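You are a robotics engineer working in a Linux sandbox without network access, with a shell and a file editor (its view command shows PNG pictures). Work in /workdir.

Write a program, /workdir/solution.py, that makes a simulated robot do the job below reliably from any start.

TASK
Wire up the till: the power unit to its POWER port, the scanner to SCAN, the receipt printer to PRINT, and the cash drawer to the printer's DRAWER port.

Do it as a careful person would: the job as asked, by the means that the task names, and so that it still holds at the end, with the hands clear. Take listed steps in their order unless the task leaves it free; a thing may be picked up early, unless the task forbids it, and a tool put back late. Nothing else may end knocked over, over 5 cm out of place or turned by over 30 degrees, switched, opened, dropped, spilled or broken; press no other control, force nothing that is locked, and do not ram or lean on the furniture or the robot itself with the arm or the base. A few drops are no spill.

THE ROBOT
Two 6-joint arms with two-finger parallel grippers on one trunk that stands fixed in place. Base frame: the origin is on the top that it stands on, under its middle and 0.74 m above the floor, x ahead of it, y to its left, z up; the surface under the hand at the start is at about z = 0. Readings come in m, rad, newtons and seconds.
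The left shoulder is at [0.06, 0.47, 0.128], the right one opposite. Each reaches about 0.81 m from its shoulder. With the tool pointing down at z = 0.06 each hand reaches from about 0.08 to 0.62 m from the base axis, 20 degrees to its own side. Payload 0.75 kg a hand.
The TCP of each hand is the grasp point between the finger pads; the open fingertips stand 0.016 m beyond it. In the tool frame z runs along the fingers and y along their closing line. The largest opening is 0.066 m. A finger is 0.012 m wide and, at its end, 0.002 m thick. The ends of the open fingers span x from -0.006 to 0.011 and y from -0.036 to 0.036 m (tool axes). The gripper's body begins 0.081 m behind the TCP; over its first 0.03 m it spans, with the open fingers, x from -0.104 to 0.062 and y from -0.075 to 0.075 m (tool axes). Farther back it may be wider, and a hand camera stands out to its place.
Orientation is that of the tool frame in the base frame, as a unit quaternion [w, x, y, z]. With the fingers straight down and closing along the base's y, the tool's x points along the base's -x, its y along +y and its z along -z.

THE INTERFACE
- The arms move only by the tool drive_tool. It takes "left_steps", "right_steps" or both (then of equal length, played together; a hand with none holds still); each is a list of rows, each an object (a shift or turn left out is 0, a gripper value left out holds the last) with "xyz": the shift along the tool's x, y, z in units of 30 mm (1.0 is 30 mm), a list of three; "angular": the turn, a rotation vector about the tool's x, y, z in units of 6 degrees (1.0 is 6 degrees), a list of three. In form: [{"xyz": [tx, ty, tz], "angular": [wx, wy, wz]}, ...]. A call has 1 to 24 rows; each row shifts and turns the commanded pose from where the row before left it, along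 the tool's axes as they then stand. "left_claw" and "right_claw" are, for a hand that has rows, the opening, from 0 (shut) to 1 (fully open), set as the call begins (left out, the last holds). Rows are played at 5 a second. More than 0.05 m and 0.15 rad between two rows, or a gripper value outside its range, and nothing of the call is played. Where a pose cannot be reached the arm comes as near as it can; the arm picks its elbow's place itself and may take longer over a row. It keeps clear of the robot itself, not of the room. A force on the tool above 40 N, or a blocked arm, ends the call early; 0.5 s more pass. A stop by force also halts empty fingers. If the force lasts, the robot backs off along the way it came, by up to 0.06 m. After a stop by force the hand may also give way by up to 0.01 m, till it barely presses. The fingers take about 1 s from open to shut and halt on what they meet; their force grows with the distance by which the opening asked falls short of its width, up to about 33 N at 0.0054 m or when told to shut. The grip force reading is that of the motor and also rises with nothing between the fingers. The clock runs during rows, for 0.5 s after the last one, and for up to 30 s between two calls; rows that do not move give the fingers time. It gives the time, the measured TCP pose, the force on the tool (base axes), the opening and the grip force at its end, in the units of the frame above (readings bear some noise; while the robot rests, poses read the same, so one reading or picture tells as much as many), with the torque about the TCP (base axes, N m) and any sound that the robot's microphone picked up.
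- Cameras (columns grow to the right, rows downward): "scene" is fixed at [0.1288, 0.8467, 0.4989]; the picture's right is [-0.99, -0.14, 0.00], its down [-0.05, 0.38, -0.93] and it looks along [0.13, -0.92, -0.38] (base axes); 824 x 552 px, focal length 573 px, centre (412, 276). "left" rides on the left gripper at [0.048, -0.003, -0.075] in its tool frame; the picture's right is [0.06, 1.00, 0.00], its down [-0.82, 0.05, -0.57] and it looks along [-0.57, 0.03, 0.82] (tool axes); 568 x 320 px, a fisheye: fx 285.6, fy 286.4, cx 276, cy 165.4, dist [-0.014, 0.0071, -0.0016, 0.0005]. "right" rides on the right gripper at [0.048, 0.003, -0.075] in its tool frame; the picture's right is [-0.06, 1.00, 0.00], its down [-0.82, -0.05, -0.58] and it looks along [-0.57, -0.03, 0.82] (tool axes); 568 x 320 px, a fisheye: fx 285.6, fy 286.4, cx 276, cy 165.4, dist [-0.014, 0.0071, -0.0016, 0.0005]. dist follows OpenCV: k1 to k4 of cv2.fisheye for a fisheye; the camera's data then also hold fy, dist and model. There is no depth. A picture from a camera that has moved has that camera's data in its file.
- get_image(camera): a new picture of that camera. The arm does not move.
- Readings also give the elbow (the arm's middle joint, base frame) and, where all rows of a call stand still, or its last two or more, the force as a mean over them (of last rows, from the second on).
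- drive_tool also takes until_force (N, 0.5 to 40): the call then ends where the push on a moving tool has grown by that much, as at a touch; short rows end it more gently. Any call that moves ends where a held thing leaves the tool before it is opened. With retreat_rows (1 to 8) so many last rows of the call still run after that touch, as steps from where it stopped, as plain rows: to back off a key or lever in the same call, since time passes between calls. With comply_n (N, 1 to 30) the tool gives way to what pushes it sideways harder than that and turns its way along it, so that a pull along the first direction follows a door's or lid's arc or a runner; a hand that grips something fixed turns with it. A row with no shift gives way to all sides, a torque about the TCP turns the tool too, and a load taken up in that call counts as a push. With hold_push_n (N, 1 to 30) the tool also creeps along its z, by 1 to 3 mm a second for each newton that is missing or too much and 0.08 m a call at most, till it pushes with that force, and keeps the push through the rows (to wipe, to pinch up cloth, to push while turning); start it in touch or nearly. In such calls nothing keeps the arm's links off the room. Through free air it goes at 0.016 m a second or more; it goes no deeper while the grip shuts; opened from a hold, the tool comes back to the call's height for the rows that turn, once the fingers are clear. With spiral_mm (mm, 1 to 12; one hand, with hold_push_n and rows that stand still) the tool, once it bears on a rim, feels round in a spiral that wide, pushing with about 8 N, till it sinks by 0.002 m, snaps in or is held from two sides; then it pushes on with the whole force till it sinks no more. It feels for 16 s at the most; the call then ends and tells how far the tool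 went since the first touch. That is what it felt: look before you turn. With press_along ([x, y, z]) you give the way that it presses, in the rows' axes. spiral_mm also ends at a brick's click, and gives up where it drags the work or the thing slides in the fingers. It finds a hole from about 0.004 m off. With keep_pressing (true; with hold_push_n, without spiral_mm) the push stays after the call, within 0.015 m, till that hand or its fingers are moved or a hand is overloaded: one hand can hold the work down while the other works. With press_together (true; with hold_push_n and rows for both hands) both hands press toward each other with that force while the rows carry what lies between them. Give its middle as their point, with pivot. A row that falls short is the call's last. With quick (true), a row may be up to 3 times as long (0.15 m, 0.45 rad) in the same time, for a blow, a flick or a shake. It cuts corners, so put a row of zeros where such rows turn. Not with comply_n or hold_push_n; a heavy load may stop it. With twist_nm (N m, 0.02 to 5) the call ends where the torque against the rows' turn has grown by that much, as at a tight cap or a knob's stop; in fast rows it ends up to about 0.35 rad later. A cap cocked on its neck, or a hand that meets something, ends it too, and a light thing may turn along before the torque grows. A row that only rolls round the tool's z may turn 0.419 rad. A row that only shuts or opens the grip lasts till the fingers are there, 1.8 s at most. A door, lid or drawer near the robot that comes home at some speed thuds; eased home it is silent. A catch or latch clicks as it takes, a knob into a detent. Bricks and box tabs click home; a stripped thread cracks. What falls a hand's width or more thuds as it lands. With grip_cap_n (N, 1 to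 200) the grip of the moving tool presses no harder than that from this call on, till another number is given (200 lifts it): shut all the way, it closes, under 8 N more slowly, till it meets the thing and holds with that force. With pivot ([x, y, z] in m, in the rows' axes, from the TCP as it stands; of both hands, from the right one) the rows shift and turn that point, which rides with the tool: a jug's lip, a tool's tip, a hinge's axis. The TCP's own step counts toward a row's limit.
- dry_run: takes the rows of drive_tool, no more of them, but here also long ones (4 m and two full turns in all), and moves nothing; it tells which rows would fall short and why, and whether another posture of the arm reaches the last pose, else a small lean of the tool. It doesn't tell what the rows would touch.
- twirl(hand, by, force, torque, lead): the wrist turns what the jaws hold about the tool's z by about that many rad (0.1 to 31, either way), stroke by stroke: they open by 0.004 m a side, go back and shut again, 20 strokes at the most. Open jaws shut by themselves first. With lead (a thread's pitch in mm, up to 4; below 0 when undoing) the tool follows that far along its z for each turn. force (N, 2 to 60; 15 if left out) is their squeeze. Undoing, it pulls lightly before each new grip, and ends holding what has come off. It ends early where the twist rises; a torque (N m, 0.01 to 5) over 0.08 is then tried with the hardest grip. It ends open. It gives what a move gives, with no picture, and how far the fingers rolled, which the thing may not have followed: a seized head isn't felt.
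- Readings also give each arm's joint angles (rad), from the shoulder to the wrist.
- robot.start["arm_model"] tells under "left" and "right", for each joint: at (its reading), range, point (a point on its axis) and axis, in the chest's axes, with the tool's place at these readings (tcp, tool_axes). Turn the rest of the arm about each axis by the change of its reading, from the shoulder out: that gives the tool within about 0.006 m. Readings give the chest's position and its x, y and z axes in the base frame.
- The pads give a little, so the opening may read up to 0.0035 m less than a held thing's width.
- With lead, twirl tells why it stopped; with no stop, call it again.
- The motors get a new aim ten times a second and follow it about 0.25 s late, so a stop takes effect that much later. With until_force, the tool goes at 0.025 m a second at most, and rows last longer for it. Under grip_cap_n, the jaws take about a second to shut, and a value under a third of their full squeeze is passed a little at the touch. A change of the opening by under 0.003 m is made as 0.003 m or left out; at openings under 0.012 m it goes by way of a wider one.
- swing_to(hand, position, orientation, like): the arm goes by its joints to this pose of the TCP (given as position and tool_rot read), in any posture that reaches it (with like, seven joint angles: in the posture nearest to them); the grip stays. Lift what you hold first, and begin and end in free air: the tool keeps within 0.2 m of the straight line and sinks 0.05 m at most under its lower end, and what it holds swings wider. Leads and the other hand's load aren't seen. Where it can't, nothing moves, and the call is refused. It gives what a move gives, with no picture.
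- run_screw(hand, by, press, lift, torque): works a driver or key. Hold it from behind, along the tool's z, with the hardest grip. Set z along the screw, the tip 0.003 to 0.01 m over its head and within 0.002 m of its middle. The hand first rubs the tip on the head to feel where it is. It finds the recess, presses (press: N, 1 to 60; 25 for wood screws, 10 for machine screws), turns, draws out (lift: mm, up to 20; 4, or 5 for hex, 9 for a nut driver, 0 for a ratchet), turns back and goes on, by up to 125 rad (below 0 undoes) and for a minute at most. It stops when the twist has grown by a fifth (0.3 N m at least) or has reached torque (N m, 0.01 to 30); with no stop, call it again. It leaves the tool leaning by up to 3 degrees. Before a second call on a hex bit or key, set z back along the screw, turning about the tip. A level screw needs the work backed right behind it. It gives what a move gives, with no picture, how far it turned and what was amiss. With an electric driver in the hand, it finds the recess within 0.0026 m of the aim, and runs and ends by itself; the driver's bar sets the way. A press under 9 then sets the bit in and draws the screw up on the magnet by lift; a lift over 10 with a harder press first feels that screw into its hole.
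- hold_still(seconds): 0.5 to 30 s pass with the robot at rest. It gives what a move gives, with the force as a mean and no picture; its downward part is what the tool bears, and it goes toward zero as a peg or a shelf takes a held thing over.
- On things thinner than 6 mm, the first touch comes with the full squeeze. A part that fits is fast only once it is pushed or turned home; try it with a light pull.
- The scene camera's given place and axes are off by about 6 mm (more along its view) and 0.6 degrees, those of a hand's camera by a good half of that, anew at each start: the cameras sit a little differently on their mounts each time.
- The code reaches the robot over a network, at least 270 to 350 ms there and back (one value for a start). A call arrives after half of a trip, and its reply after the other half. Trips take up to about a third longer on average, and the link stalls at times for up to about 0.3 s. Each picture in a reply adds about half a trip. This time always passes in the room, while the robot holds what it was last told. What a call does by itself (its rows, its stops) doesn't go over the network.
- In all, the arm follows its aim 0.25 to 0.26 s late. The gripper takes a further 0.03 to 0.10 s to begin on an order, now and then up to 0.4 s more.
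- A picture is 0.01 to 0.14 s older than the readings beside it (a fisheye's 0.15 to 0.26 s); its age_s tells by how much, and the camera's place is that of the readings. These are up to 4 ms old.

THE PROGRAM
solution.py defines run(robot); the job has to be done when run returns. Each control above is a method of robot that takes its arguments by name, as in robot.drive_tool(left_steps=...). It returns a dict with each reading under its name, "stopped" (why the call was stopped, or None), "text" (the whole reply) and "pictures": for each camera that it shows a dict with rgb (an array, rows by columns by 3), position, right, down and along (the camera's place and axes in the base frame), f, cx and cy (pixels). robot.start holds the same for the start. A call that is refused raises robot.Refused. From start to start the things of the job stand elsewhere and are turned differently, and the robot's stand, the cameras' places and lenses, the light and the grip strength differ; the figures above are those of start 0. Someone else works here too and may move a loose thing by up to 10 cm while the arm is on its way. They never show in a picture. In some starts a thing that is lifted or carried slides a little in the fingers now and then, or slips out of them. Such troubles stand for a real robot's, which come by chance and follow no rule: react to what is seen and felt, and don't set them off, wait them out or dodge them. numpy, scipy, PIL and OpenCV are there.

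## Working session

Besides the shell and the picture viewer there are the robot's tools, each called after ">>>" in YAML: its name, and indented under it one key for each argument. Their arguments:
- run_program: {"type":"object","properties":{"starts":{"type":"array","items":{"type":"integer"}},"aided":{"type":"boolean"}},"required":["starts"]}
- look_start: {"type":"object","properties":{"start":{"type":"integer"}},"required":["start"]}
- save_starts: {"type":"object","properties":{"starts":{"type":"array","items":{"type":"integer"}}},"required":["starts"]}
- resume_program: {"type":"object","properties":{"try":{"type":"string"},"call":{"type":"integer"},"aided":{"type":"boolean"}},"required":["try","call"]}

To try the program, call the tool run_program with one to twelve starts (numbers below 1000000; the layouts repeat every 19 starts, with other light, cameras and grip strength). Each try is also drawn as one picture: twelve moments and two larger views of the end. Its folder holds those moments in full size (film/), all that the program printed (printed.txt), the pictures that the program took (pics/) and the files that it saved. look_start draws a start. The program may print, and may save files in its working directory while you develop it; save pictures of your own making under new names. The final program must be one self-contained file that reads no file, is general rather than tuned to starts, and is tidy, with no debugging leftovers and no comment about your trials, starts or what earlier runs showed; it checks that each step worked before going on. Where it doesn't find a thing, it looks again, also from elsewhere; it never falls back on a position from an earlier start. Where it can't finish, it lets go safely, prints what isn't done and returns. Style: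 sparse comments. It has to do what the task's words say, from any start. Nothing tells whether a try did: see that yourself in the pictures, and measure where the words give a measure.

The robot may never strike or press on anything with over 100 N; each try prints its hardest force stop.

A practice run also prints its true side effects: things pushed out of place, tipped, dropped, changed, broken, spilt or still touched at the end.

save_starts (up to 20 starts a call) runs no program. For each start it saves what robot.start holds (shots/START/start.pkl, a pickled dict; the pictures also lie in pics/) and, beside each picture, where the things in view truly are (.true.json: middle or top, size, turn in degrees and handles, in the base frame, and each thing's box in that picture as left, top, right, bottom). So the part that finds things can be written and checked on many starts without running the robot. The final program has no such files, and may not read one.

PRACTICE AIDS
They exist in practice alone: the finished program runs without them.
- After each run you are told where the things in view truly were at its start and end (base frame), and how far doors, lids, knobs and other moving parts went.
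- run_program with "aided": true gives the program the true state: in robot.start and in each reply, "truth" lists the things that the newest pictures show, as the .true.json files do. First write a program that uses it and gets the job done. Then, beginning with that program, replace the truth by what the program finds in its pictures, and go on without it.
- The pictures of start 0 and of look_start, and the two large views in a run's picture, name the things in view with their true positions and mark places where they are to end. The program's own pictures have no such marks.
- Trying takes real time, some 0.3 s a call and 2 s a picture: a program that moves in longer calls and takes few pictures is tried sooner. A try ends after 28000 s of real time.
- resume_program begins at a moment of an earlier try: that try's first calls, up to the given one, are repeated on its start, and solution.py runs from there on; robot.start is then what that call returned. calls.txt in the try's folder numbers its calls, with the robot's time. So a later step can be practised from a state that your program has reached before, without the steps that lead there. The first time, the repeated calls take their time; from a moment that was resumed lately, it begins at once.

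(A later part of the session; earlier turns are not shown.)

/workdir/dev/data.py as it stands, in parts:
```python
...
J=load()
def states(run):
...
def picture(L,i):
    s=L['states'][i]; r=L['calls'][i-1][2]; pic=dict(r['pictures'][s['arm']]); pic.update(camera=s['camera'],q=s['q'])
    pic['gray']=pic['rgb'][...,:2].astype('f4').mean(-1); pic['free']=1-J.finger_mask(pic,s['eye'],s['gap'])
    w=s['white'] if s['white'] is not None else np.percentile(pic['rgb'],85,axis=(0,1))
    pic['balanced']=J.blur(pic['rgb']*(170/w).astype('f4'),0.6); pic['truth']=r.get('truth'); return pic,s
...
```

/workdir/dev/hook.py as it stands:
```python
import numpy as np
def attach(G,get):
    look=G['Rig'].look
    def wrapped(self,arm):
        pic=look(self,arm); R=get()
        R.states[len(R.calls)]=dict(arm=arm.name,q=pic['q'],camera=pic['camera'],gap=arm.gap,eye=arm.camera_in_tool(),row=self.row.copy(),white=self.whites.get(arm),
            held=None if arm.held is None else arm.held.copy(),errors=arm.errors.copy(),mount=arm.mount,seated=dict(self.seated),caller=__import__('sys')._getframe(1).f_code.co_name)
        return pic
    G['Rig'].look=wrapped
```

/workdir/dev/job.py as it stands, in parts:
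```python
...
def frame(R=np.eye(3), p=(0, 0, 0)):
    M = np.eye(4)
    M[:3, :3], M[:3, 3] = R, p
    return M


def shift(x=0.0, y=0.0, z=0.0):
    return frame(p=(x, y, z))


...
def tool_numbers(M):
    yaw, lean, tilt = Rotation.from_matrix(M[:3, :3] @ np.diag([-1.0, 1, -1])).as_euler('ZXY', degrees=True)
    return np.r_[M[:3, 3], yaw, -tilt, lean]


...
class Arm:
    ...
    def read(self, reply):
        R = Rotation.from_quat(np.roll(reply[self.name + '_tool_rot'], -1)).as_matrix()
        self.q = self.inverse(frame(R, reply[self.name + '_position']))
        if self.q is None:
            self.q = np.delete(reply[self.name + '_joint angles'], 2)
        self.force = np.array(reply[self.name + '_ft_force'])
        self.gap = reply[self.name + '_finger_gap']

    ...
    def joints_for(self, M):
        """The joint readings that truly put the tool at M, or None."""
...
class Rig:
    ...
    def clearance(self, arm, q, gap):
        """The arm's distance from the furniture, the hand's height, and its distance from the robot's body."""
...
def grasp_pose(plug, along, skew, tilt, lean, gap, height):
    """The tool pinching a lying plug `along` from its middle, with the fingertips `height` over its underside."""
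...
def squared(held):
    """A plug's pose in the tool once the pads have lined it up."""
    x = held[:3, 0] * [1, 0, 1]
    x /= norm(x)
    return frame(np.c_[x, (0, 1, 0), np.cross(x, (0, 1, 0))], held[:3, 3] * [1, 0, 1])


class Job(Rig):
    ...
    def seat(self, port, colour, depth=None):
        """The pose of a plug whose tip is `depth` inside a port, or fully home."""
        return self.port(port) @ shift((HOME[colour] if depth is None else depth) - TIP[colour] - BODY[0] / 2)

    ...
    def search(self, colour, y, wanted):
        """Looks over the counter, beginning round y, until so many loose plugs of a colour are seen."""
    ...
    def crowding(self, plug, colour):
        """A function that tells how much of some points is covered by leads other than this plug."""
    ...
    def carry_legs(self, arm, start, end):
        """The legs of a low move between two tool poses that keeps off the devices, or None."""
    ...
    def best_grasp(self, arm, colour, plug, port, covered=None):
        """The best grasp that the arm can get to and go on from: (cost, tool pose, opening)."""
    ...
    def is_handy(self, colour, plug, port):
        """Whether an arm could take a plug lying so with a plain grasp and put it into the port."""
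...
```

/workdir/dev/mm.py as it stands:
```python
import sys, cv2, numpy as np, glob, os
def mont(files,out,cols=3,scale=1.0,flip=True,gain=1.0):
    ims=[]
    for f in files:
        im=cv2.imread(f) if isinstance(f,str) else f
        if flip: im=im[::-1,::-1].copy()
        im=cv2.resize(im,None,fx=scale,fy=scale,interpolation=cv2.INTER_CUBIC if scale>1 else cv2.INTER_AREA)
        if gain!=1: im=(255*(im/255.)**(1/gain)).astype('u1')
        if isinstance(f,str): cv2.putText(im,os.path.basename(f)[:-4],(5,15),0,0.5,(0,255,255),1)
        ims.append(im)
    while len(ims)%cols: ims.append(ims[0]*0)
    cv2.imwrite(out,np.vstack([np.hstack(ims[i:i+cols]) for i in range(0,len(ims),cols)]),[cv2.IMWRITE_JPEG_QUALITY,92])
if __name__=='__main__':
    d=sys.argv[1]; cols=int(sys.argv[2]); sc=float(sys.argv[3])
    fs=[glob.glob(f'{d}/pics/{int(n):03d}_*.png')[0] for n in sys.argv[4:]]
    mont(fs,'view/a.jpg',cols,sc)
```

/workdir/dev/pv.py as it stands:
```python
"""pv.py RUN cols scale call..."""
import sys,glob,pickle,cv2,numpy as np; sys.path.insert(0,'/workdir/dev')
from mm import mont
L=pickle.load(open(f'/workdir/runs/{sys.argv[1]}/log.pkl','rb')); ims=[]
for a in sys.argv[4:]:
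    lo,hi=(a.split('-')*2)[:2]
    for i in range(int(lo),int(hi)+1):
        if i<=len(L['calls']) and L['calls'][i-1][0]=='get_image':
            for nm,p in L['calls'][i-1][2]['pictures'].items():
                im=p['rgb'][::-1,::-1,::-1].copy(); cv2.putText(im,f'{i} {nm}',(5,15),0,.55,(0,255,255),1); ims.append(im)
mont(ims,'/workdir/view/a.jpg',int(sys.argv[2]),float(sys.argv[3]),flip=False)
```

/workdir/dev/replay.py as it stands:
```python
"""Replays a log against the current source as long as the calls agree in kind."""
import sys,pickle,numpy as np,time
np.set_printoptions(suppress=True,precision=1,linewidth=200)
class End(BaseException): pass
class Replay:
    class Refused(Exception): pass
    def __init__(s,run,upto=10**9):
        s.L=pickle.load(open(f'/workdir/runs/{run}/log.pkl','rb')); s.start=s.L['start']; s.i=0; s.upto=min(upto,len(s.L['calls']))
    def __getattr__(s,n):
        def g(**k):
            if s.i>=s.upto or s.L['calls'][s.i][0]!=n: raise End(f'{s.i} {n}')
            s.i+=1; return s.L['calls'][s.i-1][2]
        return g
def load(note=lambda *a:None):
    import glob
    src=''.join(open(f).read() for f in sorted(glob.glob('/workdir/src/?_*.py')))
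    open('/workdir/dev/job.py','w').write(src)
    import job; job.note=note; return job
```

>>> run_program:
  starts: [38,39,40,41,42,43,44,45]
  aided: true

```text
start 38: the program ran to its end; ended at 573 s after 356 calls; force stops 1, the hardest at 42 N; side effects: none; picture: runs/017_start38/film.png
truly, at the start (base frame, m): red lead middle [0.338, 0.09, 0.003]; red plug middle [0.338, 0.315, 0.008], turned 0.0 degrees; red plug middle [0.332, -0.134, 0.008], turned 176.0 degrees; yellow lead middle [0.334, -0.257, 0.003]; yellow plug middle [0.35, -0.033, 0.008], turned 3.0 degrees; yellow plug middle [0.309, -0.481, 0.008], turned 175.0 degrees; blue lead middle [0.259, -0.041, 0.003]; blue plug middle [0.224, 0.18, 0.008], turned 9.0 degrees; blue plug middle [0.295, -0.262, 0.008], turned -171.0 degrees; black lead middle [0.178, -0.15, 0.003]; black plug middle [0.15, 0.072, 0.008], turned 7.0 degrees; black plug middle [0.206, -0.372, 0.008], turned -173.0 degrees
truly, at the end (base frame, m): red lead middle [0.263, 0.261, 0.014]; red plug middle [0.367, 0.385, 0.032], turned -90.0 degrees; red plug middle [0.367, 0.145, 0.032], turned -90.0 degrees; yellow lead middle [0.334, -0.257, 0.003]; yellow plug middle [0.35, -0.033, 0.008], turned 3.0 degrees; blue lead middle [0.255, 0.171, 0.015]; blue plug middle [0.367, 0.27, 0.032], turned -89.0 degrees; blue plug middle [0.367, 0.075, 0.033], turned -91.0 degrees; black lead middle [0.251, -0.047, 0.015]; black plug middle [0.367, 0.005, 0.032], turned -91.0 degrees; black plug middle [0.367, -0.102, 0.032], turned -90.0 degrees; front fence middle [0.338, 0.594, 0.029], turned 0.0 degrees; price ticket middle [0.213, 0.66, 0.03], turned -90.0 degrees; price ticket middle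 [0.263, 0.66, 0.03], turned -90.0 degrees; lane divider middle [0.368, 0.642, 0.038], turned -90.0 degrees; fittings block middle [0.338, 0.642, 0.01], turned -90.0 degrees
[69] TROUBLE stopped in row 4 (left hand): the force on the tool passed its limit at 42 N 
[344] TROUBLE there is no better place for the plug
[348] TROUBLE there is no better place for the plug
[352] TROUBLE there is no better place for the plug
[356] TROUBLE there is no better place for the plug
aborted
cpu 33 real 692

start 39: the program ran to its end; ended at 266 s after 166 calls; force stops 0; side effects: none; picture: runs/017_start39/film.png
truly, at the start (base frame, m): red lead middle [0.331, 0.063, 0.003]; red plug middle [0.344, 0.287, 0.008], turned -3.0 degrees; red plug middle [0.318, -0.161, 0.008], turned 177.0 degrees; yellow lead middle [0.322, -0.25, 0.003]; yellow plug middle [0.339, -0.025, 0.008], turned -4.0 degrees; yellow plug middle [0.304, -0.475, 0.008], turned 176.0 degrees; blue lead middle [0.202, 0.151, 0.003]; blue plug middle [0.259, 0.368, 0.008], turned -15.0 degrees; blue plug middle [0.145, -0.066, 0.008], turned 165.0 degrees; black lead middle [0.205, -0.109, 0.003]; black plug middle [0.171, 0.113, 0.008], turned 10.0 degrees; black plug middle [0.237, -0.331, 0.008], turned -172.0 degrees
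truly, at the end (base frame, m): red lead middle [0.264, 0.256, 0.015]; red plug middle [0.366, 0.385, 0.032], turned -90.0 degrees; red plug middle [0.367, 0.145, 0.032], turned -90.0 degrees; yellow lead middle [0.322, -0.25, 0.003]; yellow plug middle [0.339, -0.025, 0.008], turned -4.0 degrees; yellow plug middle [0.304, -0.475, 0.008], turned 176.0 degrees; blue lead middle [0.194, 0.153, 0.003]; blue plug middle [0.258, 0.367, 0.008], turned -27.0 degrees; blue plug middle [0.145, -0.066, 0.008], turned 165.0 degrees; black lead middle [0.205, -0.109, 0.003]; black plug middle [0.171, 0.113, 0.008], turned 10.0 degrees; black plug middle [0.237, -0.331, 0.008], turned -172.0 degrees; front fence middle [0.338, 0.594, 0.029], turned 0.0 degrees; lane divider middle [0.368, 0.642, 0.038], turned -90.0 degrees; fittings block middle [0.338, 0.642, 0.01], turned -90.0 degrees; price ticket middle [0.263, 0.66, 0.03], turned -90.0 degrees
[71] TROUBLE stopped in row 6 (left hand): the held thing left the tool; the commanded pos
[154] TROUBLE the plug is not where it was seen
[158] TROUBLE the plug is not where it was seen
[162] TROUBLE the plug is not where it was seen
[166] TROUBLE the plug is not where it was seen
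aborted
cpu 18 real 307

start 40: the program ran to its end; ended at 125 s after 70 calls; force stops 0; side effects: none; picture: runs/017_start40/film.png
truly, at the start (base frame, m): red lead middle [0.335, 0.221, 0.003]; red plug middle [0.347, 0.445, 0.008], turned -3.0 degrees; red plug middle [0.324, -0.002, 0.008], turned 177.0 degrees; yellow lead middle [0.252, -0.061, 0.003]; yellow plug middle [0.276, 0.164, 0.008], turned -4.0 degrees; yellow plug middle [0.23, -0.286, 0.008], turned 175.0 degrees; blue lead middle [0.221, 0.105, 0.003]; blue plug middle [0.215, 0.328, 0.008], turned 2.0 degrees; blue plug middle [0.226, -0.119, 0.008], turned -180.0 degrees; black lead middle [0.3, -0.129, 0.004]; black plug middle [0.229, 0.081, 0.009], turned 30.0 degrees; black plug middle [0.341, -0.348, 0.008], turned -169.0 degrees
truly, at the end (base frame, m): red lead middle [0.335, 0.221, 0.003]; red plug middle [0.347, 0.445, 0.008], turned -3.0 degrees; red plug middle [0.324, -0.002, 0.008], turned 177.0 degrees; yellow lead middle [0.252, -0.061, 0.003]; yellow plug middle [0.276, 0.164, 0.008], turned -4.0 degrees; yellow plug middle [0.23, -0.286, 0.008], turned 175.0 degrees; blue lead middle [0.221, 0.105, 0.003]; blue plug middle [0.215, 0.328, 0.008], turned 2.0 degrees; blue plug middle [0.226, -0.119, 0.008], turned -180.0 degrees; black lead middle [0.3, -0.129, 0.004]; black plug middle [0.229, 0.081, 0.009], turned 30.0 degrees; black plug middle [0.341, -0.348, 0.008], turned -169.0 degrees; front fence middle [0.338, 0.594, 0.029], turned 0.0 degrees; lane divider middle [0.368, 0.642, 0.038], turned -90.0 degrees; fittings block middle [0.338, 0.642, 0.01], turned -90.0 degrees; price ticket middle [0.263, 0.66, 0.03], turned -90.0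 degrees
[34] TROUBLE no way to the plug
[43] TROUBLE no way to the plug
[52] TROUBLE no way to the plug
[61] TROUBLE no way to the plug
[70] TROUBLE no way to the plug
aborted
cpu 13 real 113

start 41: the program ran to its end; ended at 642 s after 420 calls; force stops 3, the hardest at 42 N; side effects: none; picture: runs/017_start41/film.png
truly, at the start (base frame, m): red lead middle [0.236, 0.061, 0.003]; red plug middle [0.255, 0.284, 0.008], turned -5.0 degrees; red plug middle [0.216, -0.163, 0.008], turned 175.0 degrees; yellow lead middle [0.154, -0.087, 0.003]; yellow plug middle [0.163, 0.139, 0.008], turned -2.0 degrees; yellow plug middle [0.145, -0.312, 0.008], turned 178.0 degrees; blue lead middle [0.111, 0.109, 0.003]; blue plug middle [0.153, 0.329, 0.008], turned -12.0 degrees; blue plug middle [0.082, -0.112, 0.008], turned 174.0 degrees; black lead middle [0.043, -0.118, 0.003]; black plug middle [0.075, 0.104, 0.008], turned -8.0 degrees; black plug middle [0.012, -0.34, 0.008], turned 172.0 degrees
truly, at the end (base frame, m): red lead middle [0.165, 0.263, 0.013]; red plug middle [0.267, 0.385, 0.032], turned -90.0 degrees; red plug middle [0.267, 0.145, 0.032], turned -90.0 degrees; yellow lead middle [0.154, -0.087, 0.003]; yellow plug middle [0.163, 0.139, 0.008], turned -2.0 degrees; yellow plug middle [0.145, -0.312, 0.008], turned 178.0 degrees; blue lead middle [0.155, 0.171, 0.014]; blue plug middle [0.267, 0.27, 0.032], turned -90.0 degrees; blue plug middle [0.267, 0.075, 0.032], turned -90.0 degrees; black lead middle [0.148, -0.045, 0.015]; black plug middle [0.265, 0.007, 0.032], turned -94.0 degrees; black plug middle [0.262, -0.103, 0.033], turned -88.0 degrees; front fence middle [0.238, 0.594, 0.029], turned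 0.0 degrees; lane divider middle [0.268, 0.642, 0.038], turned -90.0 degrees; fittings block middle [0.238, 0.642, 0.01], turned -90.0 degrees; lane divider middle [0.268, 0.69, 0.038], turned -90.0 degrees
[52] TROUBLE the fingers did not close on the plug alone
[73] TROUBLE the fingers did not close on the plug alone
[171] TROUBLE stopped in row 2 (left hand): the held thing left the tool; the commanded po
[410] TROUBLE stopped in row 5 (right hand): the force on the tool passed its limit at 40 
[420] TROUBLE the plug has moved
aborted
cpu 30 real 746

start 42: the program ran to its end; ended at 114 s after 61 calls; force stops 0; side effects: none; picture: runs/017_start42/film.png
truly, at the start (base frame, m): red lead middle [0.335, 0.177, 0.003]; red plug middle [0.334, 0.402, 0.008], turned 0.0 degrees; red plug middle [0.336, -0.047, 0.008], turned -180.0 degrees; yellow lead middle [0.258, -0.18, 0.003]; yellow plug middle [0.271, 0.045, 0.008], turned -3.0 degrees; yellow plug middle [0.246, -0.406, 0.008], turned 177.0 degrees; blue lead middle [0.305, -0.038, 0.003]; blue plug middle [0.272, 0.183, 0.008], turned 9.0 degrees; blue plug middle [0.339, -0.26, 0.008], turned -171.0 degrees; black lead middle [0.119, -0.025, 0.003]; black plug middle [0.161, 0.195, 0.008], turned -11.0 degrees; black plug middle [0.076, -0.245, 0.008], turned 169.0 degrees; front fence middle [0.338, 0.544, 0.029], turned 0.0 degrees; lane divider middle [0.368, 0.592, 0.038], turned -90.0 degrees; price ticket middle [0.263, 0.61, 0.03], turned -90.0 degrees; lane divider middle [0.368, 0.64, 0.038], turned -90.0 degrees
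truly, at the end (base frame, m): red lead middle [0.335, 0.177, 0.003]; red plug middle [0.334, 0.402, 0.008], turned 0.0 degrees; red plug middle [0.336, -0.047, 0.008], turned -180.0 degrees; yellow lead middle [0.258, -0.18, 0.003]; yellow plug middle [0.271, 0.045, 0.008], turned -3.0 degrees; yellow plug middle [0.246, -0.406, 0.008], turned 177.0 degrees; blue lead middle [0.305, -0.038, 0.003]; blue plug middle [0.272, 0.183, 0.008], turned 9.0 degrees; blue plug middle [0.339, -0.26, 0.008], turned -171.0 degrees; black lead middle [0.119, -0.025, 0.003]; black plug middle [0.161, 0.195, 0.008], turned -11.0 degrees; black plug middle [0.076, -0.245, 0.008], turned 169.0 degrees; front fence middle [0.338, 0.544, 0.029], turned 0.0 degrees; lane divider middle [0.368, 0.592, 0.038], turned -90.0 degrees; fittings block middle [0.338, 0.592, 0.01], turned -90.0 degrees; price ticket middle [0.263, 0.61, 0.03], turned -90.0 degrees
[37] TROUBLE no way to the plug
[43] TROUBLE no way to the plug
[49] TROUBLE no way to the plug
[55] TROUBLE no way to the plug
[61] TROUBLE no way to the plug
aborted
cpu 13 real 103

start 43: the program ran to its end; ended at 794 s after 498 calls; force stops 3, the hardest at 45 N; side effects: none; picture: runs/017_start43/film.png
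truly, at the start (base frame, m): red lead middle [0.3, 0.099, 0.003]; red plug middle [0.276, 0.322, 0.008], turned 6.0 degrees; red plug middle [0.324, -0.124, 0.008], turned -174.0 degrees; yellow lead middle [0.178, -0.158, 0.004]; yellow plug middle [0.128, 0.062, 0.008], turned 9.0 degrees; yellow plug middle [0.237, -0.376, 0.008], turned -166.0 degrees; blue lead middle [0.228, 0.016, 0.003]; blue plug middle [0.248, 0.239, 0.008], turned -5.0 degrees; blue plug middle [0.21, -0.207, 0.008], turned 175.0 degrees; black lead middle [0.18, -0.043, 0.003]; black plug middle [0.191, 0.178, 0.008], turned 2.0 degrees; black plug middle [0.169, -0.261, 0.008], turned -168.0 degrees
truly, at the end (base frame, m): red lead middle [0.263, 0.262, 0.015]; red plug middle [0.367, 0.385, 0.032], turned -90.0 degrees; red plug middle [0.367, 0.145, 0.032], turned -90.0 degrees; yellow lead middle [0.25, -0.231, 0.015]; yellow plug middle [0.365, -0.169, 0.033], turned -89.0 degrees; yellow plug middle [0.369, -0.3, 0.032], turned -90.0 degrees; blue lead middle [0.255, 0.169, 0.014]; blue plug middle [0.367, 0.27, 0.032], turned -90.0 degrees; blue plug middle [0.367, 0.075, 0.033], turned -90.0 degrees; black lead middle [0.263, -0.084, 0.015]; black plug middle [0.367, 0.004, 0.032], turned -88.0 degrees; black plug middle [0.367, -0.103, 0.032], turned -89.0 degrees
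[257] TROUBLE the plug did not go home
[474] TROUBLE stopped in row 5 (right hand): the force on the tool passed its limit at 45 
[484] TROUBLE the plug has moved
[491] TROUBLE the plug has moved
[498] TROUBLE the plug has moved
aborted
cpu 34 real 1037

start 44: the program ran to its end; ended at 837 s after 544 calls; force stops 2, the hardest at 40 N; side effects: none; picture: runs/017_start44/film.png
truly, at the start (base frame, m): red lead middle [0.275, 0.183, 0.003]; red plug middle [0.217, 0.399, 0.008], turned 15.0 degrees; red plug middle [0.332, -0.034, 0.008], turned -165.0 degrees; yellow lead middle [0.227, -0.199, 0.003]; yellow plug middle [0.249, 0.026, 0.008], turned -6.0 degrees; yellow plug middle [0.203, -0.423, 0.008], turned 174.0 degrees; blue lead middle [0.229, 0.01, 0.003]; blue plug middle [0.254, 0.233, 0.008], turned -5.0 degrees; blue plug middle [0.19, -0.21, 0.008], turned 165.0 degrees; black lead middle [0.128, -0.009, 0.003]; black plug middle [0.147, 0.214, 0.008], turned -5.0 degrees; black plug middle [0.109, -0.232, 0.008], turned 175.0 degrees
truly, at the end (base frame, m): red lead middle [0.262, 0.262, 0.016]; red plug middle [0.367, 0.385, 0.033], turned -90.0 degrees; red plug middle [0.367, 0.145, 0.032], turned -90.0 degrees; yellow lead middle [0.23, -0.244, 0.009]; yellow plug middle [0.319, -0.16, 0.009], turned -99.0 degrees; yellow plug middle [0.369, -0.3, 0.032], turned -89.0 degrees; blue lead middle [0.255, 0.169, 0.014]; blue plug middle [0.367, 0.27, 0.032], turned -90.0 degrees; blue plug middle [0.367, 0.075, 0.033], turned -89.0 degrees; black lead middle [0.313, -0.118, 0.02]; black plug middle [0.364, 0.002, 0.032], turned -82.0 degrees; black plug middle [0.367, -0.102, 0.031], turned -90.0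 degrees; front fence middle [0.338, 0.594, 0.029], turned 0.0 degrees; lane divider middle [0.368, 0.642, 0.038], turned -90.0 degrees; fittings block middle [0.338, 0.642, 0.01], turned -90.0 degrees; lane divider middle [0.368, 0.69, 0.038], turned -90.0 degrees
[372] TROUBLE the fingers did not get down
[433] TROUBLE the plug is not seen in the fingers
[532] TROUBLE the plug did not go home
[540] TROUBLE there is no better place for the plug
[544] TROUBLE there is no better place for the plug
aborted
cpu 37 real 1233

start 45: the program ran to its end; ended at 599 s after 349 calls; force stops 0; side effects: none; picture: runs/017_start45/film.png
truly, at the start (base frame, m): red lead middle [0.302, 0.125, 0.003]; red plug middle [0.305, 0.349, 0.008], turned -1.0 degrees; red plug middle [0.308, -0.098, 0.008], turned -174.0 degrees; yellow lead middle [0.294, -0.231, 0.003]; yellow plug middle [0.273, -0.006, 0.008], turned 3.0 degrees; yellow plug middle [0.316, -0.456, 0.008], turned -175.0 degrees; blue lead middle [0.245, 0.056, 0.003]; blue plug middle [0.245, 0.28, 0.008], turned 0.0 degrees; blue plug middle [0.246, -0.168, 0.008], turned -180.0 degrees; black lead middle [0.196, -0.119, 0.003]; black plug middle [0.19, 0.105, 0.008], turned 2.0 degrees; black plug middle [0.202, -0.343, 0.008], turned -178.0 degrees
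truly, at the end (base frame, m): red lead middle [0.264, 0.259, 0.014]; red plug middle [0.367, 0.385, 0.032], turned -90.0 degrees; red plug middle [0.367, 0.145, 0.032], turned -90.0 degrees; yellow lead middle [0.251, -0.232, 0.015]; yellow plug middle [0.369, -0.168, 0.032], turned -91.0 degrees; yellow plug middle [0.369, -0.3, 0.033], turned -90.0 degrees; blue lead middle [0.255, 0.171, 0.015]; blue plug middle [0.367, 0.27, 0.032], turned -90.0 degrees; blue plug middle [0.367, 0.075, 0.032], turned -90.0 degrees; black lead middle [0.266, -0.086, 0.015]; black plug middle [0.367, 0.005, 0.031], turned -89.0 degrees; black plug middle [0.366, -0.103, 0.032], turned -88.0 degrees; front fence middle [0.338, 0.594, 0.029], turned 0.0 degrees; lane divider middle [0.368, 0.642, 0.038], turned -90.0 degrees; fittings block middle [0.338, 0.642, 0.01], turned -90.0 degrees
[77] TROUBLE the fingers did not get down
[295] TROUBLE there is no better place for the plug
All four leads are plugged in.
cpu 25 real 709
```

```bash
cd /workdir; rm -rf runs/*/pics; cat > dev/nt.sh <<'E'
# nt.sh RUN from to [exclude pattern]
awk -v a=$2 -v b=$3 '{n=substr($1,2)+0; if(n>=a&&n<=b)print}' /workdir/runs/$1/notes.txt | grep -v "learn\|calib\|${4:-face\|held}" | sed 's/  */ /g' | cut -c1-${5:-170}
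E
sh dev/nt.sh 017_start38 58 72; sh dev/nt.sh 017_start38 335 345; echo; sh dev/nt.sh 017_start40 28 44; sh dev/nt.sh 017_start42 28 38; echo; sh dev/nt.sh 017_start39 140 160; grep -h 'gap' runs/017*/notes.txt | awk '{printf "%s ",$3}'
```

```text
[58] press 15 [ 7.7 -0.7 -0.1] [-20.7 0.1 1. ]
[59] press 20 [11.1 -0.2 0.4] [-18.6 -0.9 -3.8]
[60] press 25 [11.8 -0. 0. ] [-36. 3.6 3.4]
[62] depth 9.239
[63] press 15 [12. 0. -0.2] [-22.5 1.8 0.7]
[65] depth 9.065
[66] press 15 [11.9 0.1 -0.4] [-26. 3.5 3.3]
[68] depth 8.971
[69] TROUBLE stopped in row 4 (left hand): the force on the tool passed its limit at 42 N (the readings are from after the stop); the commanded pose is now the measured o
[336] depth 12.46
[340] home PRINTER [-0.1 -0.1 -0.4 -0.7 14.2 -8.3] 68 1
[342] options [(15.2, 'left', [0.349, -0.033], 92, 'DRAWER'), (10.8, 'right', [0.349, -0.033], 92, 'DRAWER'), (inf, 'left', [0.311, -0.48], -92, 'LOCK'), (11.2, 'right', 
[344] grasp yellow DRAWER right [349.6 -32.8 4.9] 93.59 10.73 [ 81.6 24. -16. ]
[344] TROUBLE there is no better place for the plug

[32] options [(4.9, 'left', [0.349, 0.443], 86, 'OUT'), (inf, 'right', [0.349, 0.443], 86, 'OUT'), (6.6, 'left', [0.322, -0.008], -93, 'POWER'), (12.3, 'right', [0.322, -
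[34] grasp red OUT left [348.1 442.7 5.3] 86.27 3.42 [86.3 32. -8. ]
[34] TROUBLE no way to the plug
[40] options [(4.6, 'left', [0.349, 0.444], 86, 'OUT'), (inf, 'right', [0.349, 0.444], 86, 'OUT'), (6.7, 'left', [0.322, -0.007], -93, 'POWER'), (12.5, 'right', [0.322, -
[43] grasp red OUT left [348.4 442.7 5.8] 86.59 3.292 [86.6 32. -8. ]
[43] TROUBLE no way to the plug
[34] options [(3.9, 'left', [0.328, 0.403], 90, 'OUT'), (inf, 'right', [0.328, 0.403], 90, 'OUT'), (6.7, 'left', [0.331, -0.049], -90, 'POWER'), (11.0, 'right', [0.331, -
[37] grasp red OUT left [330.6 402.4 6.6] 90.36 2.786 [90.4 24. 0. ]
[37] TROUBLE no way to the plug

[140] press 5 [3.4 0.3 0.6] [-8.4 3.2 -0.6]
[141] press 10 [4.9 0.5 0.7] [-12.1 1.6 -0.1]
[142] press 15 [6.1 0.7 0.6] [-19.4 4.5 1.4]
[143] press 20 [10.4 0.7 0.7] [-18.1 -2.9 -3. ]
[144] press 25 [10.7 1. 0.6] [-32.4 4.1 0.5]
[146] depth 10.25
[150] home POWER [-0.2 0.1 -0.3 -0.2 15.1 -4.3] 67 1
[152] options [(10.7, 'left', [0.367, 0.386], -3, 'OUT'), (inf, 'right', [0.367, 0.386], -3, 'OUT')]
[154] TROUBLE the plug is not where it was seen
[156] options [(10.8, 'left', [0.37, 0.387], -4, 'OUT'), (inf, 'right', [0.37, 0.387], -4, 'OUT')]
[158] TROUBLE the plug is not where it was seen
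[160] options [(11.0, 'left', [0.37, 0.386], -3, 'OUT'), (inf, 'right', [0.37, 0.386], -3, 'OUT')]
0.0166 0.0158 0.0158 0.0158 0.0158 0.0158 0.0158 0.0171 0.0157 0.0175 0.0175 0.016 0.016 0.0172 0.016 0.0164 0.016 0.016 0.0159 0.0159 0.0159 0.0159 0.0159 0.0159 0.0159 0.0159 0.0159 0.0158 0.0158 0.0158 0.0158 0.0158 0.0165 0.0158 0.0161 0.0163 0.016 0.016 0.016 0.016 0.016 0.016 0.016 0.016 
```

```bash
cd /workdir; cat >> dev/data.py <<'E'
class Fake:
    class Refused(Exception): pass
    def __init__(s,st): s.start=st
    def dry_run(s,**k): return {'text':''}
def job_at(run,call):
    L=states(run); job=J.Job(Fake(L['start']))
    r=next(c[2] for c in L['calls'][:call][::-1] if c[0]=='drive_tool')
    for a in job.arms: a.read(r); a.aim=a.q.copy()
    for i,s in L['states'].items():
        if i>call: break
        a=getattr(job,s['arm']); a.errors=s['errors']; a.held=s['held']; job.row=s['row']; job.seated=s['seated']
        if s['held'] is not None: job.pictures=[]
        elif s['caller']=='scan': job.pictures.append(picture(L,i)[0])
    return job,L
E
sh dev/nt.sh 017_start38 44 69 'press' 190; cd dev; python3 - <<'E'
from data import *
job,L=job_at('017_start38',344); J.note=print
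plug=J.frame(J.rot(2,np.radians(93.6)),(.3496,-.0328,.005)); cov=job.crowding(plug,'yellow'); arm=job.right
for port in('DRAWER',None):
    c,g,w=job.best_grasp(arm,'yellow',plug,port,cov); print(c,J.tool_numbers(g)*[1000,1000,1000,1,1,1],w)
held=J.squared(J.inv(g)@plug)
for x,y in((.29,-.06),(.26,-.1),(.23,-.15),(.2,-.05)):
    spot=J.frame(J.rot(2,np.radians(93)),(x,y,J.LYING)); q=arm.joints_for(spot@J.inv(held))
    print(q is not None and job.clearance(arm,q,w)*1000,job.is_handy('yellow',spot,'DRAWER'),bool(job.carry_legs(arm,J.shift(z=.02)@g,J.shift(z=.012)@spot@J.inv(held))))
    gr=J.grasp_pose(spot,0,0,32,0,.027,.002); h=J.squared(J.inv(gr)@spot); q=arm.joints_for(job.seat('DRAWER','yellow')@J.inv(h)); print('  ',job.clearance(arm,q,.028)*1000)
E
python3 pv.py 017_start38 3 0.8 62 65 68 342-344
```

```text
[44] held True 0.0162 wide [ 1.6 -0. -0.8 4.1 1.7 -1.6] 32 0.8889 near [ 0.6 -0.1 -0.1 0.6 6.2 -0.4] 29 0.8056
[49] held False 0.0162 wide [ 0.1 0. -0.3 3.1 -18.7 2. ] 31 0.8611 near [-0.3 -0. 0.1 0.5 -1.7 0.4] 31 0.8611
[49] face [-0.1 -0.3 0. -0.3 0.5 2. ] 9
[49] tip [-22.7 -4. 4.7 -13.5 -4.2 -2.5]
[51] held False 0.0162 wide [-0.2 -0. 0.1 3.7 4.5 1.9] 34 0.9444 near [-0. -0. 0.1 0.5 -0.1 0.3] 32 0.8889
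[51] face [ 0. -0.9 -0.6 1.1 -0.4 -0.5] 11
[51] tip [-12. 0.7 -1.3 -6.2 -0.5 0.9]
[53] held False 0.0162 wide [-0.2 -0.1 0.3 3.7 -9.9 -1.1] 33 0.9167 near [-0.1 -0.1 0.3 0.7 -2.9 -0.3] 33 0.9167
[53] face [-0.1 -0.2 -0.4 1.9 0.3 1.7] 10
[53] tip [-5.3 -0.3 0.5 3.3 -3. 0.7]
[54] tip [-2.2 0.1 -0. 4.7 -3. 3.1]
[62] held False 0.0158 wide [-2.8 -0.3 2. 3.7 64.2 -3.1] 34 0.9714 near [-0.4 -0.1 0. 0.4 -1.5 -0.4] 26 0.7222
[62] face [-0.1 -0.6 -0.1 -2.2 -0.3 1. ] 8
[62] depth 9.239
[65] held False 0.0158 wide [-0. -0. 0.1 3.5 2.3 -2.8] 37 1 near [-0.1 0. 0.2 0.6 4. -0.5] 35 1
[65] face [-0.2 0.1 -0.1 2. 0.7 1.5] 7
[65] depth 9.065
[68] held False 0.0158 wide [ 0.2 -0. -0.1 3.7 -1.8 -3.6] 35 1 near [-0.1 0. 0.1 0.6 4.9 -0.5] 33 0.9706
[68] face [ 0. -0. 0. 0.9 0.3 1.5] 7
[68] depth 8.971
[69] TROUBLE stopped in row 4 (left hand): the force on the tool passed its limit at 42 N (the readings are from after the stop); the commanded pose is now the measured one
10.80049459838205 [345.3 -39.9  27.4  93.6  24.  -24. ] 0.027
8.779501910506356 [345.9 -26.   26.1  93.6  20.  -16. ] 0.027
[ 18.4  10.9 225.6] False True
   [  4.6  27.1 237. ]
[ 47.3  10.9 214.2] False True
   [  4.6  27.1 237. ]
[ 76.4  10.9 193.2] False True
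   [  4.6  27.1 237. ]
[ 90.1  10.9 146.6] False True
   [  4.6  27.1 237. ]
```

View /workdir/view/a.jpg

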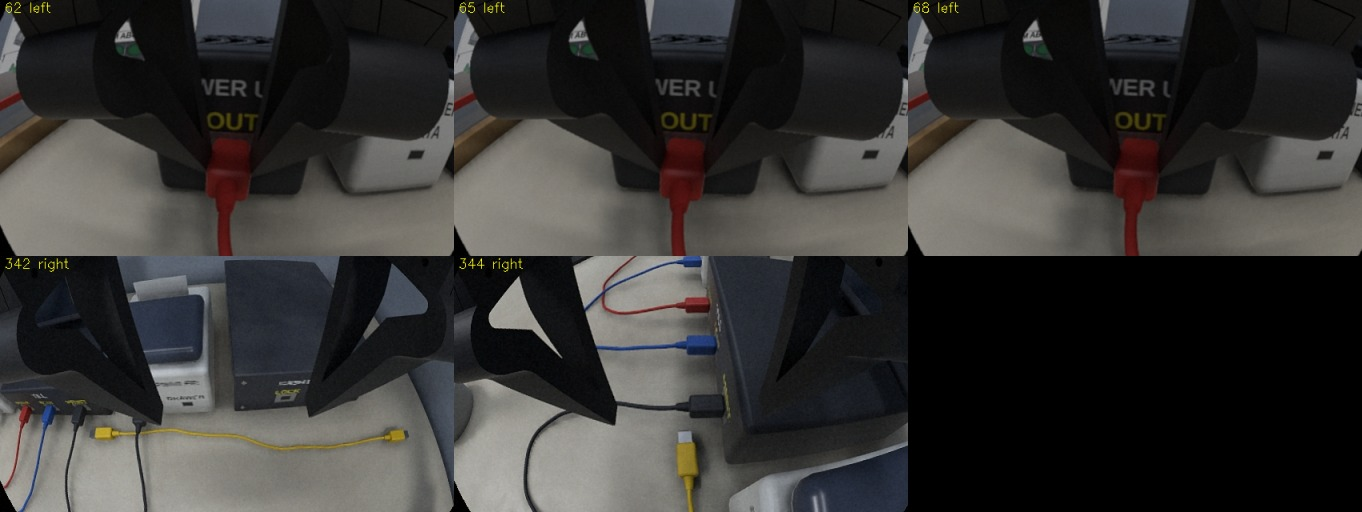

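```bash
cd /workdir; ls runs/017_start45/film | tr '\n' ' '; python3 - <<'E'
import cv2,glob,numpy as np
ims=[]
for s in (45,43,44,41):
    f=sorted(glob.glob(f'runs/017_start{s}/film/*'))[-1]; im=cv2.imread(f); print(f,im.shape); ims.append(cv2.resize(im,(800,536)))
cv2.imwrite('view/a.jpg',np.vstack([np.hstack(ims[:2]),np.hstack(ims[2:])]))
E
```

```text
00_0s.png 01_26s.png 02_66s.png 03_93s.png 04_116s.png 05_145s.png 06_193s.png 07_246s.png 08_307s.png 09_383s.png 10_506s.png 11_599s.png runs/017_start45/film/11_599s.png (400, 640, 3)
runs/017_start43/film/11_794s.png (400, 640, 3)
runs/017_start44/film/11_837s.png (400, 640, 3)
runs/017_start41/film/11_642s.png (400, 640, 3)
```

View /workdir/runs/017_start44/film.png

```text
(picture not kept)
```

```bash
cd /workdir; for s in 43 44 41 45; do echo == $s; sh dev/nt.sh 017_start$s 180 600 'face\|held\|tip\|press\|descent\|hover\|options\|gap' 110 | awk '{printf "%s; ",$0} /TROUBLE|home/{print ""}' | head -22; done
```

```text
== 43
[192] stop 20 [ 6.1 -0.1 0.3]; [193] depth 6.842; [195] stop 25 [ 6.4 -0.3 0.3]; [196] depth 6.906; [198] stop 30 [ 6.4 -0.3 0.7]; [199] depth 6.919; [249] stop 20 [7.3 0.3 0.3]; [250] depth 7.448; [252] stop 25 [7.1 0.3 0.3]; [253] depth 7.542; [255] stop 30 [7.4 0.3 0.3]; [256] depth 7.542; [257] TROUBLE the plug did not go home; 
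[267] grasp blue SCAN left [335.3 70.9 6.1] 8.471 2.703 [ 8.5 32. 0. ]; [293] stop 25 [11.6 0.1 0. ]; [294] depth 11.41; [298] home SCAN [ 0. 0.1 -0.3 -0.9 20.4 3.6] 67 1; 
[305] grasp black PRINTER right [ 170.2 -265.3 5.9] -84.73 1.664 [-84.7 32. 0. ]; [331] depth 12.43; [335] home PRINTER [ 0.1 -0.1 -0.6 0.1 16.3 -1.8] 67 1; 
[343] grasp black PRINT left [179.4 203.1 5.5] 77.19 2.048 [77.2 32. 0. ]; [370] depth 11.87; [374] home PRINT [-0.2 -0.3 -0.2 -0.4 9.1 17.8] 45 0.6716; 
[382] grasp yellow LOCK right [ 236.3 -375.2 4.4] -78.74 6.744 [-78.7 32. 0. ]; [407] stop 30 [15.1 -0. -0.3]; [408] depth 15.04; [412] home LOCK [ 0.1 -0. -0.4 0.8 20.3 -2.7] 67 1; 
[418] grasp yellow DRAWER right [145. 51.5 6.9] 112.6 3.344 [112.6 32. 0. ]; [443] stop 30 [11.8 -0.5 -0.7]; [444] depth 11.84; [447] stop 35 [11.9 -0.4 -0.7]; [448] depth 11.72; [450] stop 30 [11.9 -0.3 -0.7]; [451] depth 11.61; [466] stop 30 [13.9 -0.4 -0.7]; [467] depth 13.13; [470] depth 12.84; [473] depth 12.54; [474] TROUBLE stopped in row 5 (right hand): the force on the tool passed its limit at 45 N (the readings are ; 
[481] grasp yellow DRAWER right [ 371.4 -170. 7.9] 1.092 6.097 [ 1.1 32. -0. ]; [484] TROUBLE the plug has moved; 
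[488] grasp yellow DRAWER right [ 371.4 -170.2 7.9] 0.6352 5.305 [ 0.6 32. 0. ]; [491] TROUBLE the plug has moved; 
[495] grasp yellow DRAWER right [ 371.2 -170. 7.9] 0.5525 5.121 [ 0.6 32. 0. ]; [498] TROUBLE the plug has moved; 
== 44
[182] depth 8.593; [197] depth 10.88; [201] home SCAN [-0.2 0. -0.2 -0.3 16.1 10.7] 67 0.9853; 
[217] grasp black PRINT left [150.3 216.9 5.6] 84.43 1.969 [84.4 32. 0. ]; [241] stop 20 [ 8.1 -0. -0.3]; [242] depth 7.522; [244] stop 25 [11.6 -0. -0.5]; [245] depth 11.03; [249] home PRINT [-0.5 0.2 -0.2 0.2 9.6 -0. ] 47 0.6912; 
[265] grasp black PRINTER right [ 103.2 -273.3 4.6] -84.09 2.737 [-84.1 32. -8. ]; [289] stop 25 [ 5.5 0.2 -0.4]; [290] depth 6.37; [292] stop 25 [ 5.6 0.2 -0.3]; [293] depth 6.449; [295] stop 30 [ 5.7 0.2 -0.3]; [296] depth 6.58; [310] stop 25 [ 8.8 -0.3 0.3]; [311] depth 9.3; [313] stop 25 [ 8.9 -0.2 0.4]; [314] depth 9.67; [316] stop 30 [ 8.9 -0.2 0.3]; [317] depth 9.746; [331] stop 25 [4.2 1.6 1.2]; [332] depth 4.332; [334] stop 25 [4.2 2. 1.2]; [335] depth 4.55; [337] stop 30 [4.2 2.1 0.9]; [338] depth 4.614; [353] depth 13.85; [357] home PRINTER [ 0.2 -0.3 -0.7 0.7 17.1 0.1] 67 1; 
[366] grasp yellow DRAWER right [246.9 23.8 4.1] 83.87 4.347 [83.9 32. 0. ]; [372] TROUBLE the fingers did not get down; 
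[387] grasp yellow LOCK right [ 198.6 -426.4 4.8] -96.78 6.692 [-108.8 32. 0. ]; [416] depth 15.27; [420] home LOCK [ 0.1 0. -0.3 0.3 23.1 -1.5] 67 1; 
[424] grasp yellow DRAWER right [245.4 18.5 5.4] 74.25 4.434 [74.3 32. 0. ]; [433] TROUBLE the plug is not seen in the fingers; 
[440] grasp yellow DRAWER right [249.1 39. 3.8] 73.22 3.957 [73.2 32. 0. ]; [532] TROUBLE the plug did not go home; 
[540] grasp yellow DRAWER right [ 315.9 -161. 8.6] -12.19 8.674 [-12.2 32. 0. ]; [540] TROUBLE there is no better place for the plug; 
[544] grasp yellow DRAWER right [ 316.7 -160.1 8.2] -14.21 8.217 [-14.2 32. 0. ]; [544] TROUBLE there is no better place for the plug; 
== 41
[184] grasp blue SCANNER left [150.2 363.2 6.1] 75.32 3.802 [75.3 32. 0. ]; [211] stop 30 [10.5 0.2 0.5]; [212] depth 11.27; [216] home SCANNER [-0.3 0.2 -0.5 -0.3 9.2 3.1] 67 1; 
[232] grasp blue SCAN left [ 78.9 -86.9 7.1] -94.26 3.244 [-94.3 24. -8. ]; [261] stop 25 [10.7 -0.2 0.2]; [262] depth 10.69; [266] home SCAN [-0.1 0.1 -0.4 -1. 12.3 3.7] 67 1; 
[287] grasp black PRINT right [ 72.6 107.9 5.7] 82.24 1.78 [82.2 32. 0. ]; [317] stop 20 [11.4 -0.4 -0.9]; [318] depth 11.23; [322] home PRINT [-1. -0.4 -0.3 -0. 1.5 9.7] 42 0.6269; 
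[332] grasp black PRINTER right [ 13.2 -325.6 7.4] -106.3 6.621 [-106.3 32. -24. ]; [360] stop 25 [ 9.4 -0.1 -1.2]; [361] depth 9.21; [363] stop 25 [ 9.3 -0.2 -1.2]; [364] depth 9.411; [366] stop 30 [ 9.3 -0.2 -1.2]; [367] depth 9.537; [381] stop 25 [ 9.4 -0.7 -0.7]; [382] depth 9.291; [384] stop 25 [ 9.4 -0.7 -0.7]; [385] depth 9.326; [387] stop 30 [ 9.4 -0.7 -0.6]; [388] depth 9.438; [402] stop 25 [ 9.5 -0.9 0.4]; [403] depth 9.119; [405] stop 25 [ 9.5 -0.9 0.4]; [406] depth 8.979; [408] stop 30 [ 9.5 -0.9 0.4]; [409] depth 8.88; [410] TROUBLE stopped in row 5 (right hand): the force on the tool passed its limit at 40 N (the readings are ; 
[417] grasp black PRINTER right [ 272.5 -100.8 7.8] 3.176 2.038 [ 3.2 32. 0. ]; [420] TROUBLE the plug has moved; 
== 45
[181] stop 20 [11.6 0.2 0.1]; [182] depth 11.27; [186] home SCAN [ 0.4 -0.2 0. 0.3 16. -6.5] 59 0.9516; 
[193] grasp black PRINT left [190.3 109.7 5.9] 91.57 1.811 [91.6 32. 0. ]; [215] stop 20 [11. -0.1 -2.1]; [216] depth 11.6; [220] home PRINT [-0.8 0.2 -0.3 0.6 2.4 -0.7] 49 0.7206; 
[226] grasp black PRINTER right [ 208.5 -352.1 5.8] -87.1 4.515 [-87.1 32. 0. ]; [252] stop 25 [11.8 -0.1 -0.1]; [253] depth 11.89; [257] home PRINTER [-0.7 -0.3 -0.5 2.2 11.8 1.8] 67 1; 
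[261] grasp yellow DRAWER right [272.9 -8. 4.1] 91 6.137 [91. 32. 0.]; [287] depth 15.14; [291] home DRAWER [ 0.1 -0.2 -0.6 1.2 25.3 -2.8] 67 1; 
[295] grasp yellow LOCK right [ 333.8 -490.2 5.7] -57.63 7.744 [-57.6 32. 0. ]; [295] TROUBLE there is no better place for the plug; 
[299] grasp yellow LOCK right [ 333.8 -489.7 6.2] -57.38 6.943 [-57.4 32. 0. ]; [325] depth 17.51; [329] home LOCK [ 0.1 0. -0.4 1.4 22.4 -6.8] 67 1; 
[332] home OUT [-0.6 -0.2 -0.4 -0.1 11. 5. ] 69 1; 
[334] home SCANNER [-0.5 -0.1 -0.4 0.4 12.7 2.9] 68 1; 
[336] home POWER [-0.3 0.1 -0.4 -0.2 11. 0.8] 68 1; 
[338] home SCAN [-0.3 -0.2 -0.3 1.2 16.1 -0.7] 68 1; 
[342] home PRINT [-0.7 -0. -0.2 0.9 2.7 5.8] 50 0.7353; 
[344] home PRINTER [-1. -0.7 -0.5 -5.3 15.9 15.1] 67 1; 
[346] home DRAWER [ -0.2 0.1 -0.6 1.4 19.5 -11. ] 67 1; 
[348] home LOCK [ 0. -0. -0.4 1.6 16.7 0.9] 67 1; 
```

```bash
cd /workdir; sh dev/nt.sh 017_start43 184 199; sh dev/nt.sh 017_start43 286 294;  sh dev/nt.sh 017_start44 281 311;sh dev/nt.sh 017_start44 345 353; cd dev; python3 - <<'E'
import pickle,glob,re
L=pickle.load(open('../runs/017_start43/log.pkl','rb'))
for i in (191,192,195,198): print(L['calls'][i-1][2]['stopped'],'|',L['calls'][i-1][2]['text'][:420].replace('\n',' | '),len(L['calls'][i-1][1]['left_steps']))
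print(set(l for c in L['calls'] for l in c[2].get('text','').split('\n') if re.search('sound|click|hear|micro',l)))
E
```

```text
[184] tip [-6.2 1. 2. 10.2 -6.9 5.2]
[185] tip [-0.3 0.6 1.4 8. -8.9 7. ]
[186] tip [ -0.9 -1.1 1.4 7.9 -13.2 6.5]
[187] tip [ 1.1 -0.7 0.6 6.1 -10.8 6.4]
[188] press 0 [1.7 0.4 0.5] [-3.7 -6.2 0.7]
[189] press 5 [2.2 0.7 0.3] [-11. -12. -0.4]
[190] press 10 [ 4. 0.1 -0.3] [-9.9 7.5 6.2]
[191] press 15 [ 6. -0.1 -0.3] [-17.4 0.4 1.7]
[192] stop 20 [ 6.1 -0.1 0.3]
[193] depth 6.842
[194] press 15 [ 6.1 -0.4 -0.3] [-17.5 -1. 1.8]
[195] stop 25 [ 6.4 -0.3 0.3]
[196] depth 6.906
[197] press 15 [ 6.2 -0.2 -0.2] [-16.8 -6.4 -3.6]
[198] stop 30 [ 6.4 -0.3 0.7]
[199] depth 6.919
[286] tip [ 0. -0.7 0.8 -2.4 4.5 2.3]
[287] tip [-1. -0.5 -0.8 -3.8 4.6 -0. ]
[288] press 0 [ 2.6 -0.4 -0. ] [-3.1 4.9 0.6]
[289] press 5 [ 3.8 -0.7 0.2] [-7.9 2.6 0.1]
[290] press 10 [ 5.4 -0.7 0.2] [-12.2 3.6 1. ]
[291] press 15 [ 6.7 -0.5 0.4] [-18.1 3.6 -0.1]
[292] press 20 [ 9.2 -0.6 0.2] [-20.2 0.4 -1.2]
[293] stop 25 [11.6 0.1 0. ]
[294] depth 11.41
[282] tip [-4.9 -0.2 0.5 -1.5 -5.3 1.7]
[283] tip [-1.9 -0.2 -0.3 -1.2 -3.1 -6.5]
[284] press 0 [ 3.1 0.3 -0.5] [-3.3 -4.7 1.2]
[285] press 5 [ 4.6 0.4 -0.3] [-9.2 -3.7 2.6]
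[286] press 10 [ 5.4 0.2 -0.2] [-15.8 -5.4 4.1]
[287] press 15 [ 5.4 -0. -0.2] [-21.7 -6.5 4.4]
[288] press 20 [ 5.6 -0.2 0. ] [-29. -5.4 3.8]
[289] stop 25 [ 5.5 0.2 -0.4]
[290] depth 6.37
[291] press 15 [ 5.7 -0.2 -0.1] [-18.4 2.6 1.1]
[292] stop 25 [ 5.6 0.2 -0.3]
[293] depth 6.449
[294] press 15 [ 5.7 -0.2 -0.1] [-18.2 -0.2 2. ]
[295] stop 30 [ 5.7 0.2 -0.3]
[296] depth 6.58
[298] tip [-20.2 -1.8 -2.3 3.3 -3.4 -11.2]
[300] tip [-12.6 0.4 2.7 6.6 1.3 -3.6]
[302] tip [-6.5 -1. -0.5 -0.1 2.3 3.8]
[303] tip [-0.8 1.2 0.4 1.2 0.6 6.2]
[304] tip [-0.7 -0.5 0.2 -0.8 0.7 5.7]
[305] press 0 [ 3.5 -0.5 1.3] [-2.4 -4.7 0.5]
[306] press 5 [ 3.9 -0.2 1.1] [-9.9 -5.9 1.9]
[307] press 10 [ 6.5 -0.6 0.6] [-13.5 -2.6 0.5]
[308] press 15 [ 6.8 -0.6 0.8] [-20.4 -4.8 2.6]
[309] press 20 [ 6.8 -0.8 0.8] [-26.4 -3.7 2.6]
[310] stop 25 [ 8.8 -0.3 0.3]
[311] depth 9.3
[345] tip [-1.9 -0.1 -2.4 -0.8 3.4 3.9]
[346] tip [-0.8 0.5 -1.3 -1.4 3.5 5.8]
[347] press 0 [ 4. 1.1 -0.9] [-3.6 -3.8 1. ]
[348] press 5 [ 4.6 0.7 -0.7] [-8.8 -3.5 2.3]
[349] press 10 [ 7.2 -0.3 -1. ] [-13.1 -2.8 -0.1]
[350] press 15 [ 9.2 -0.2 -0.8] [-20.4 -5.6 2.8]
[351] press 20 [12.8 -0.5 -0.8] [-25.8 -3.7 2.4]
[353] depth 13.85Traceback (most recent call last):
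  File "<stdin>", line 3, in <module>
KeyError: 'left_steps'
```

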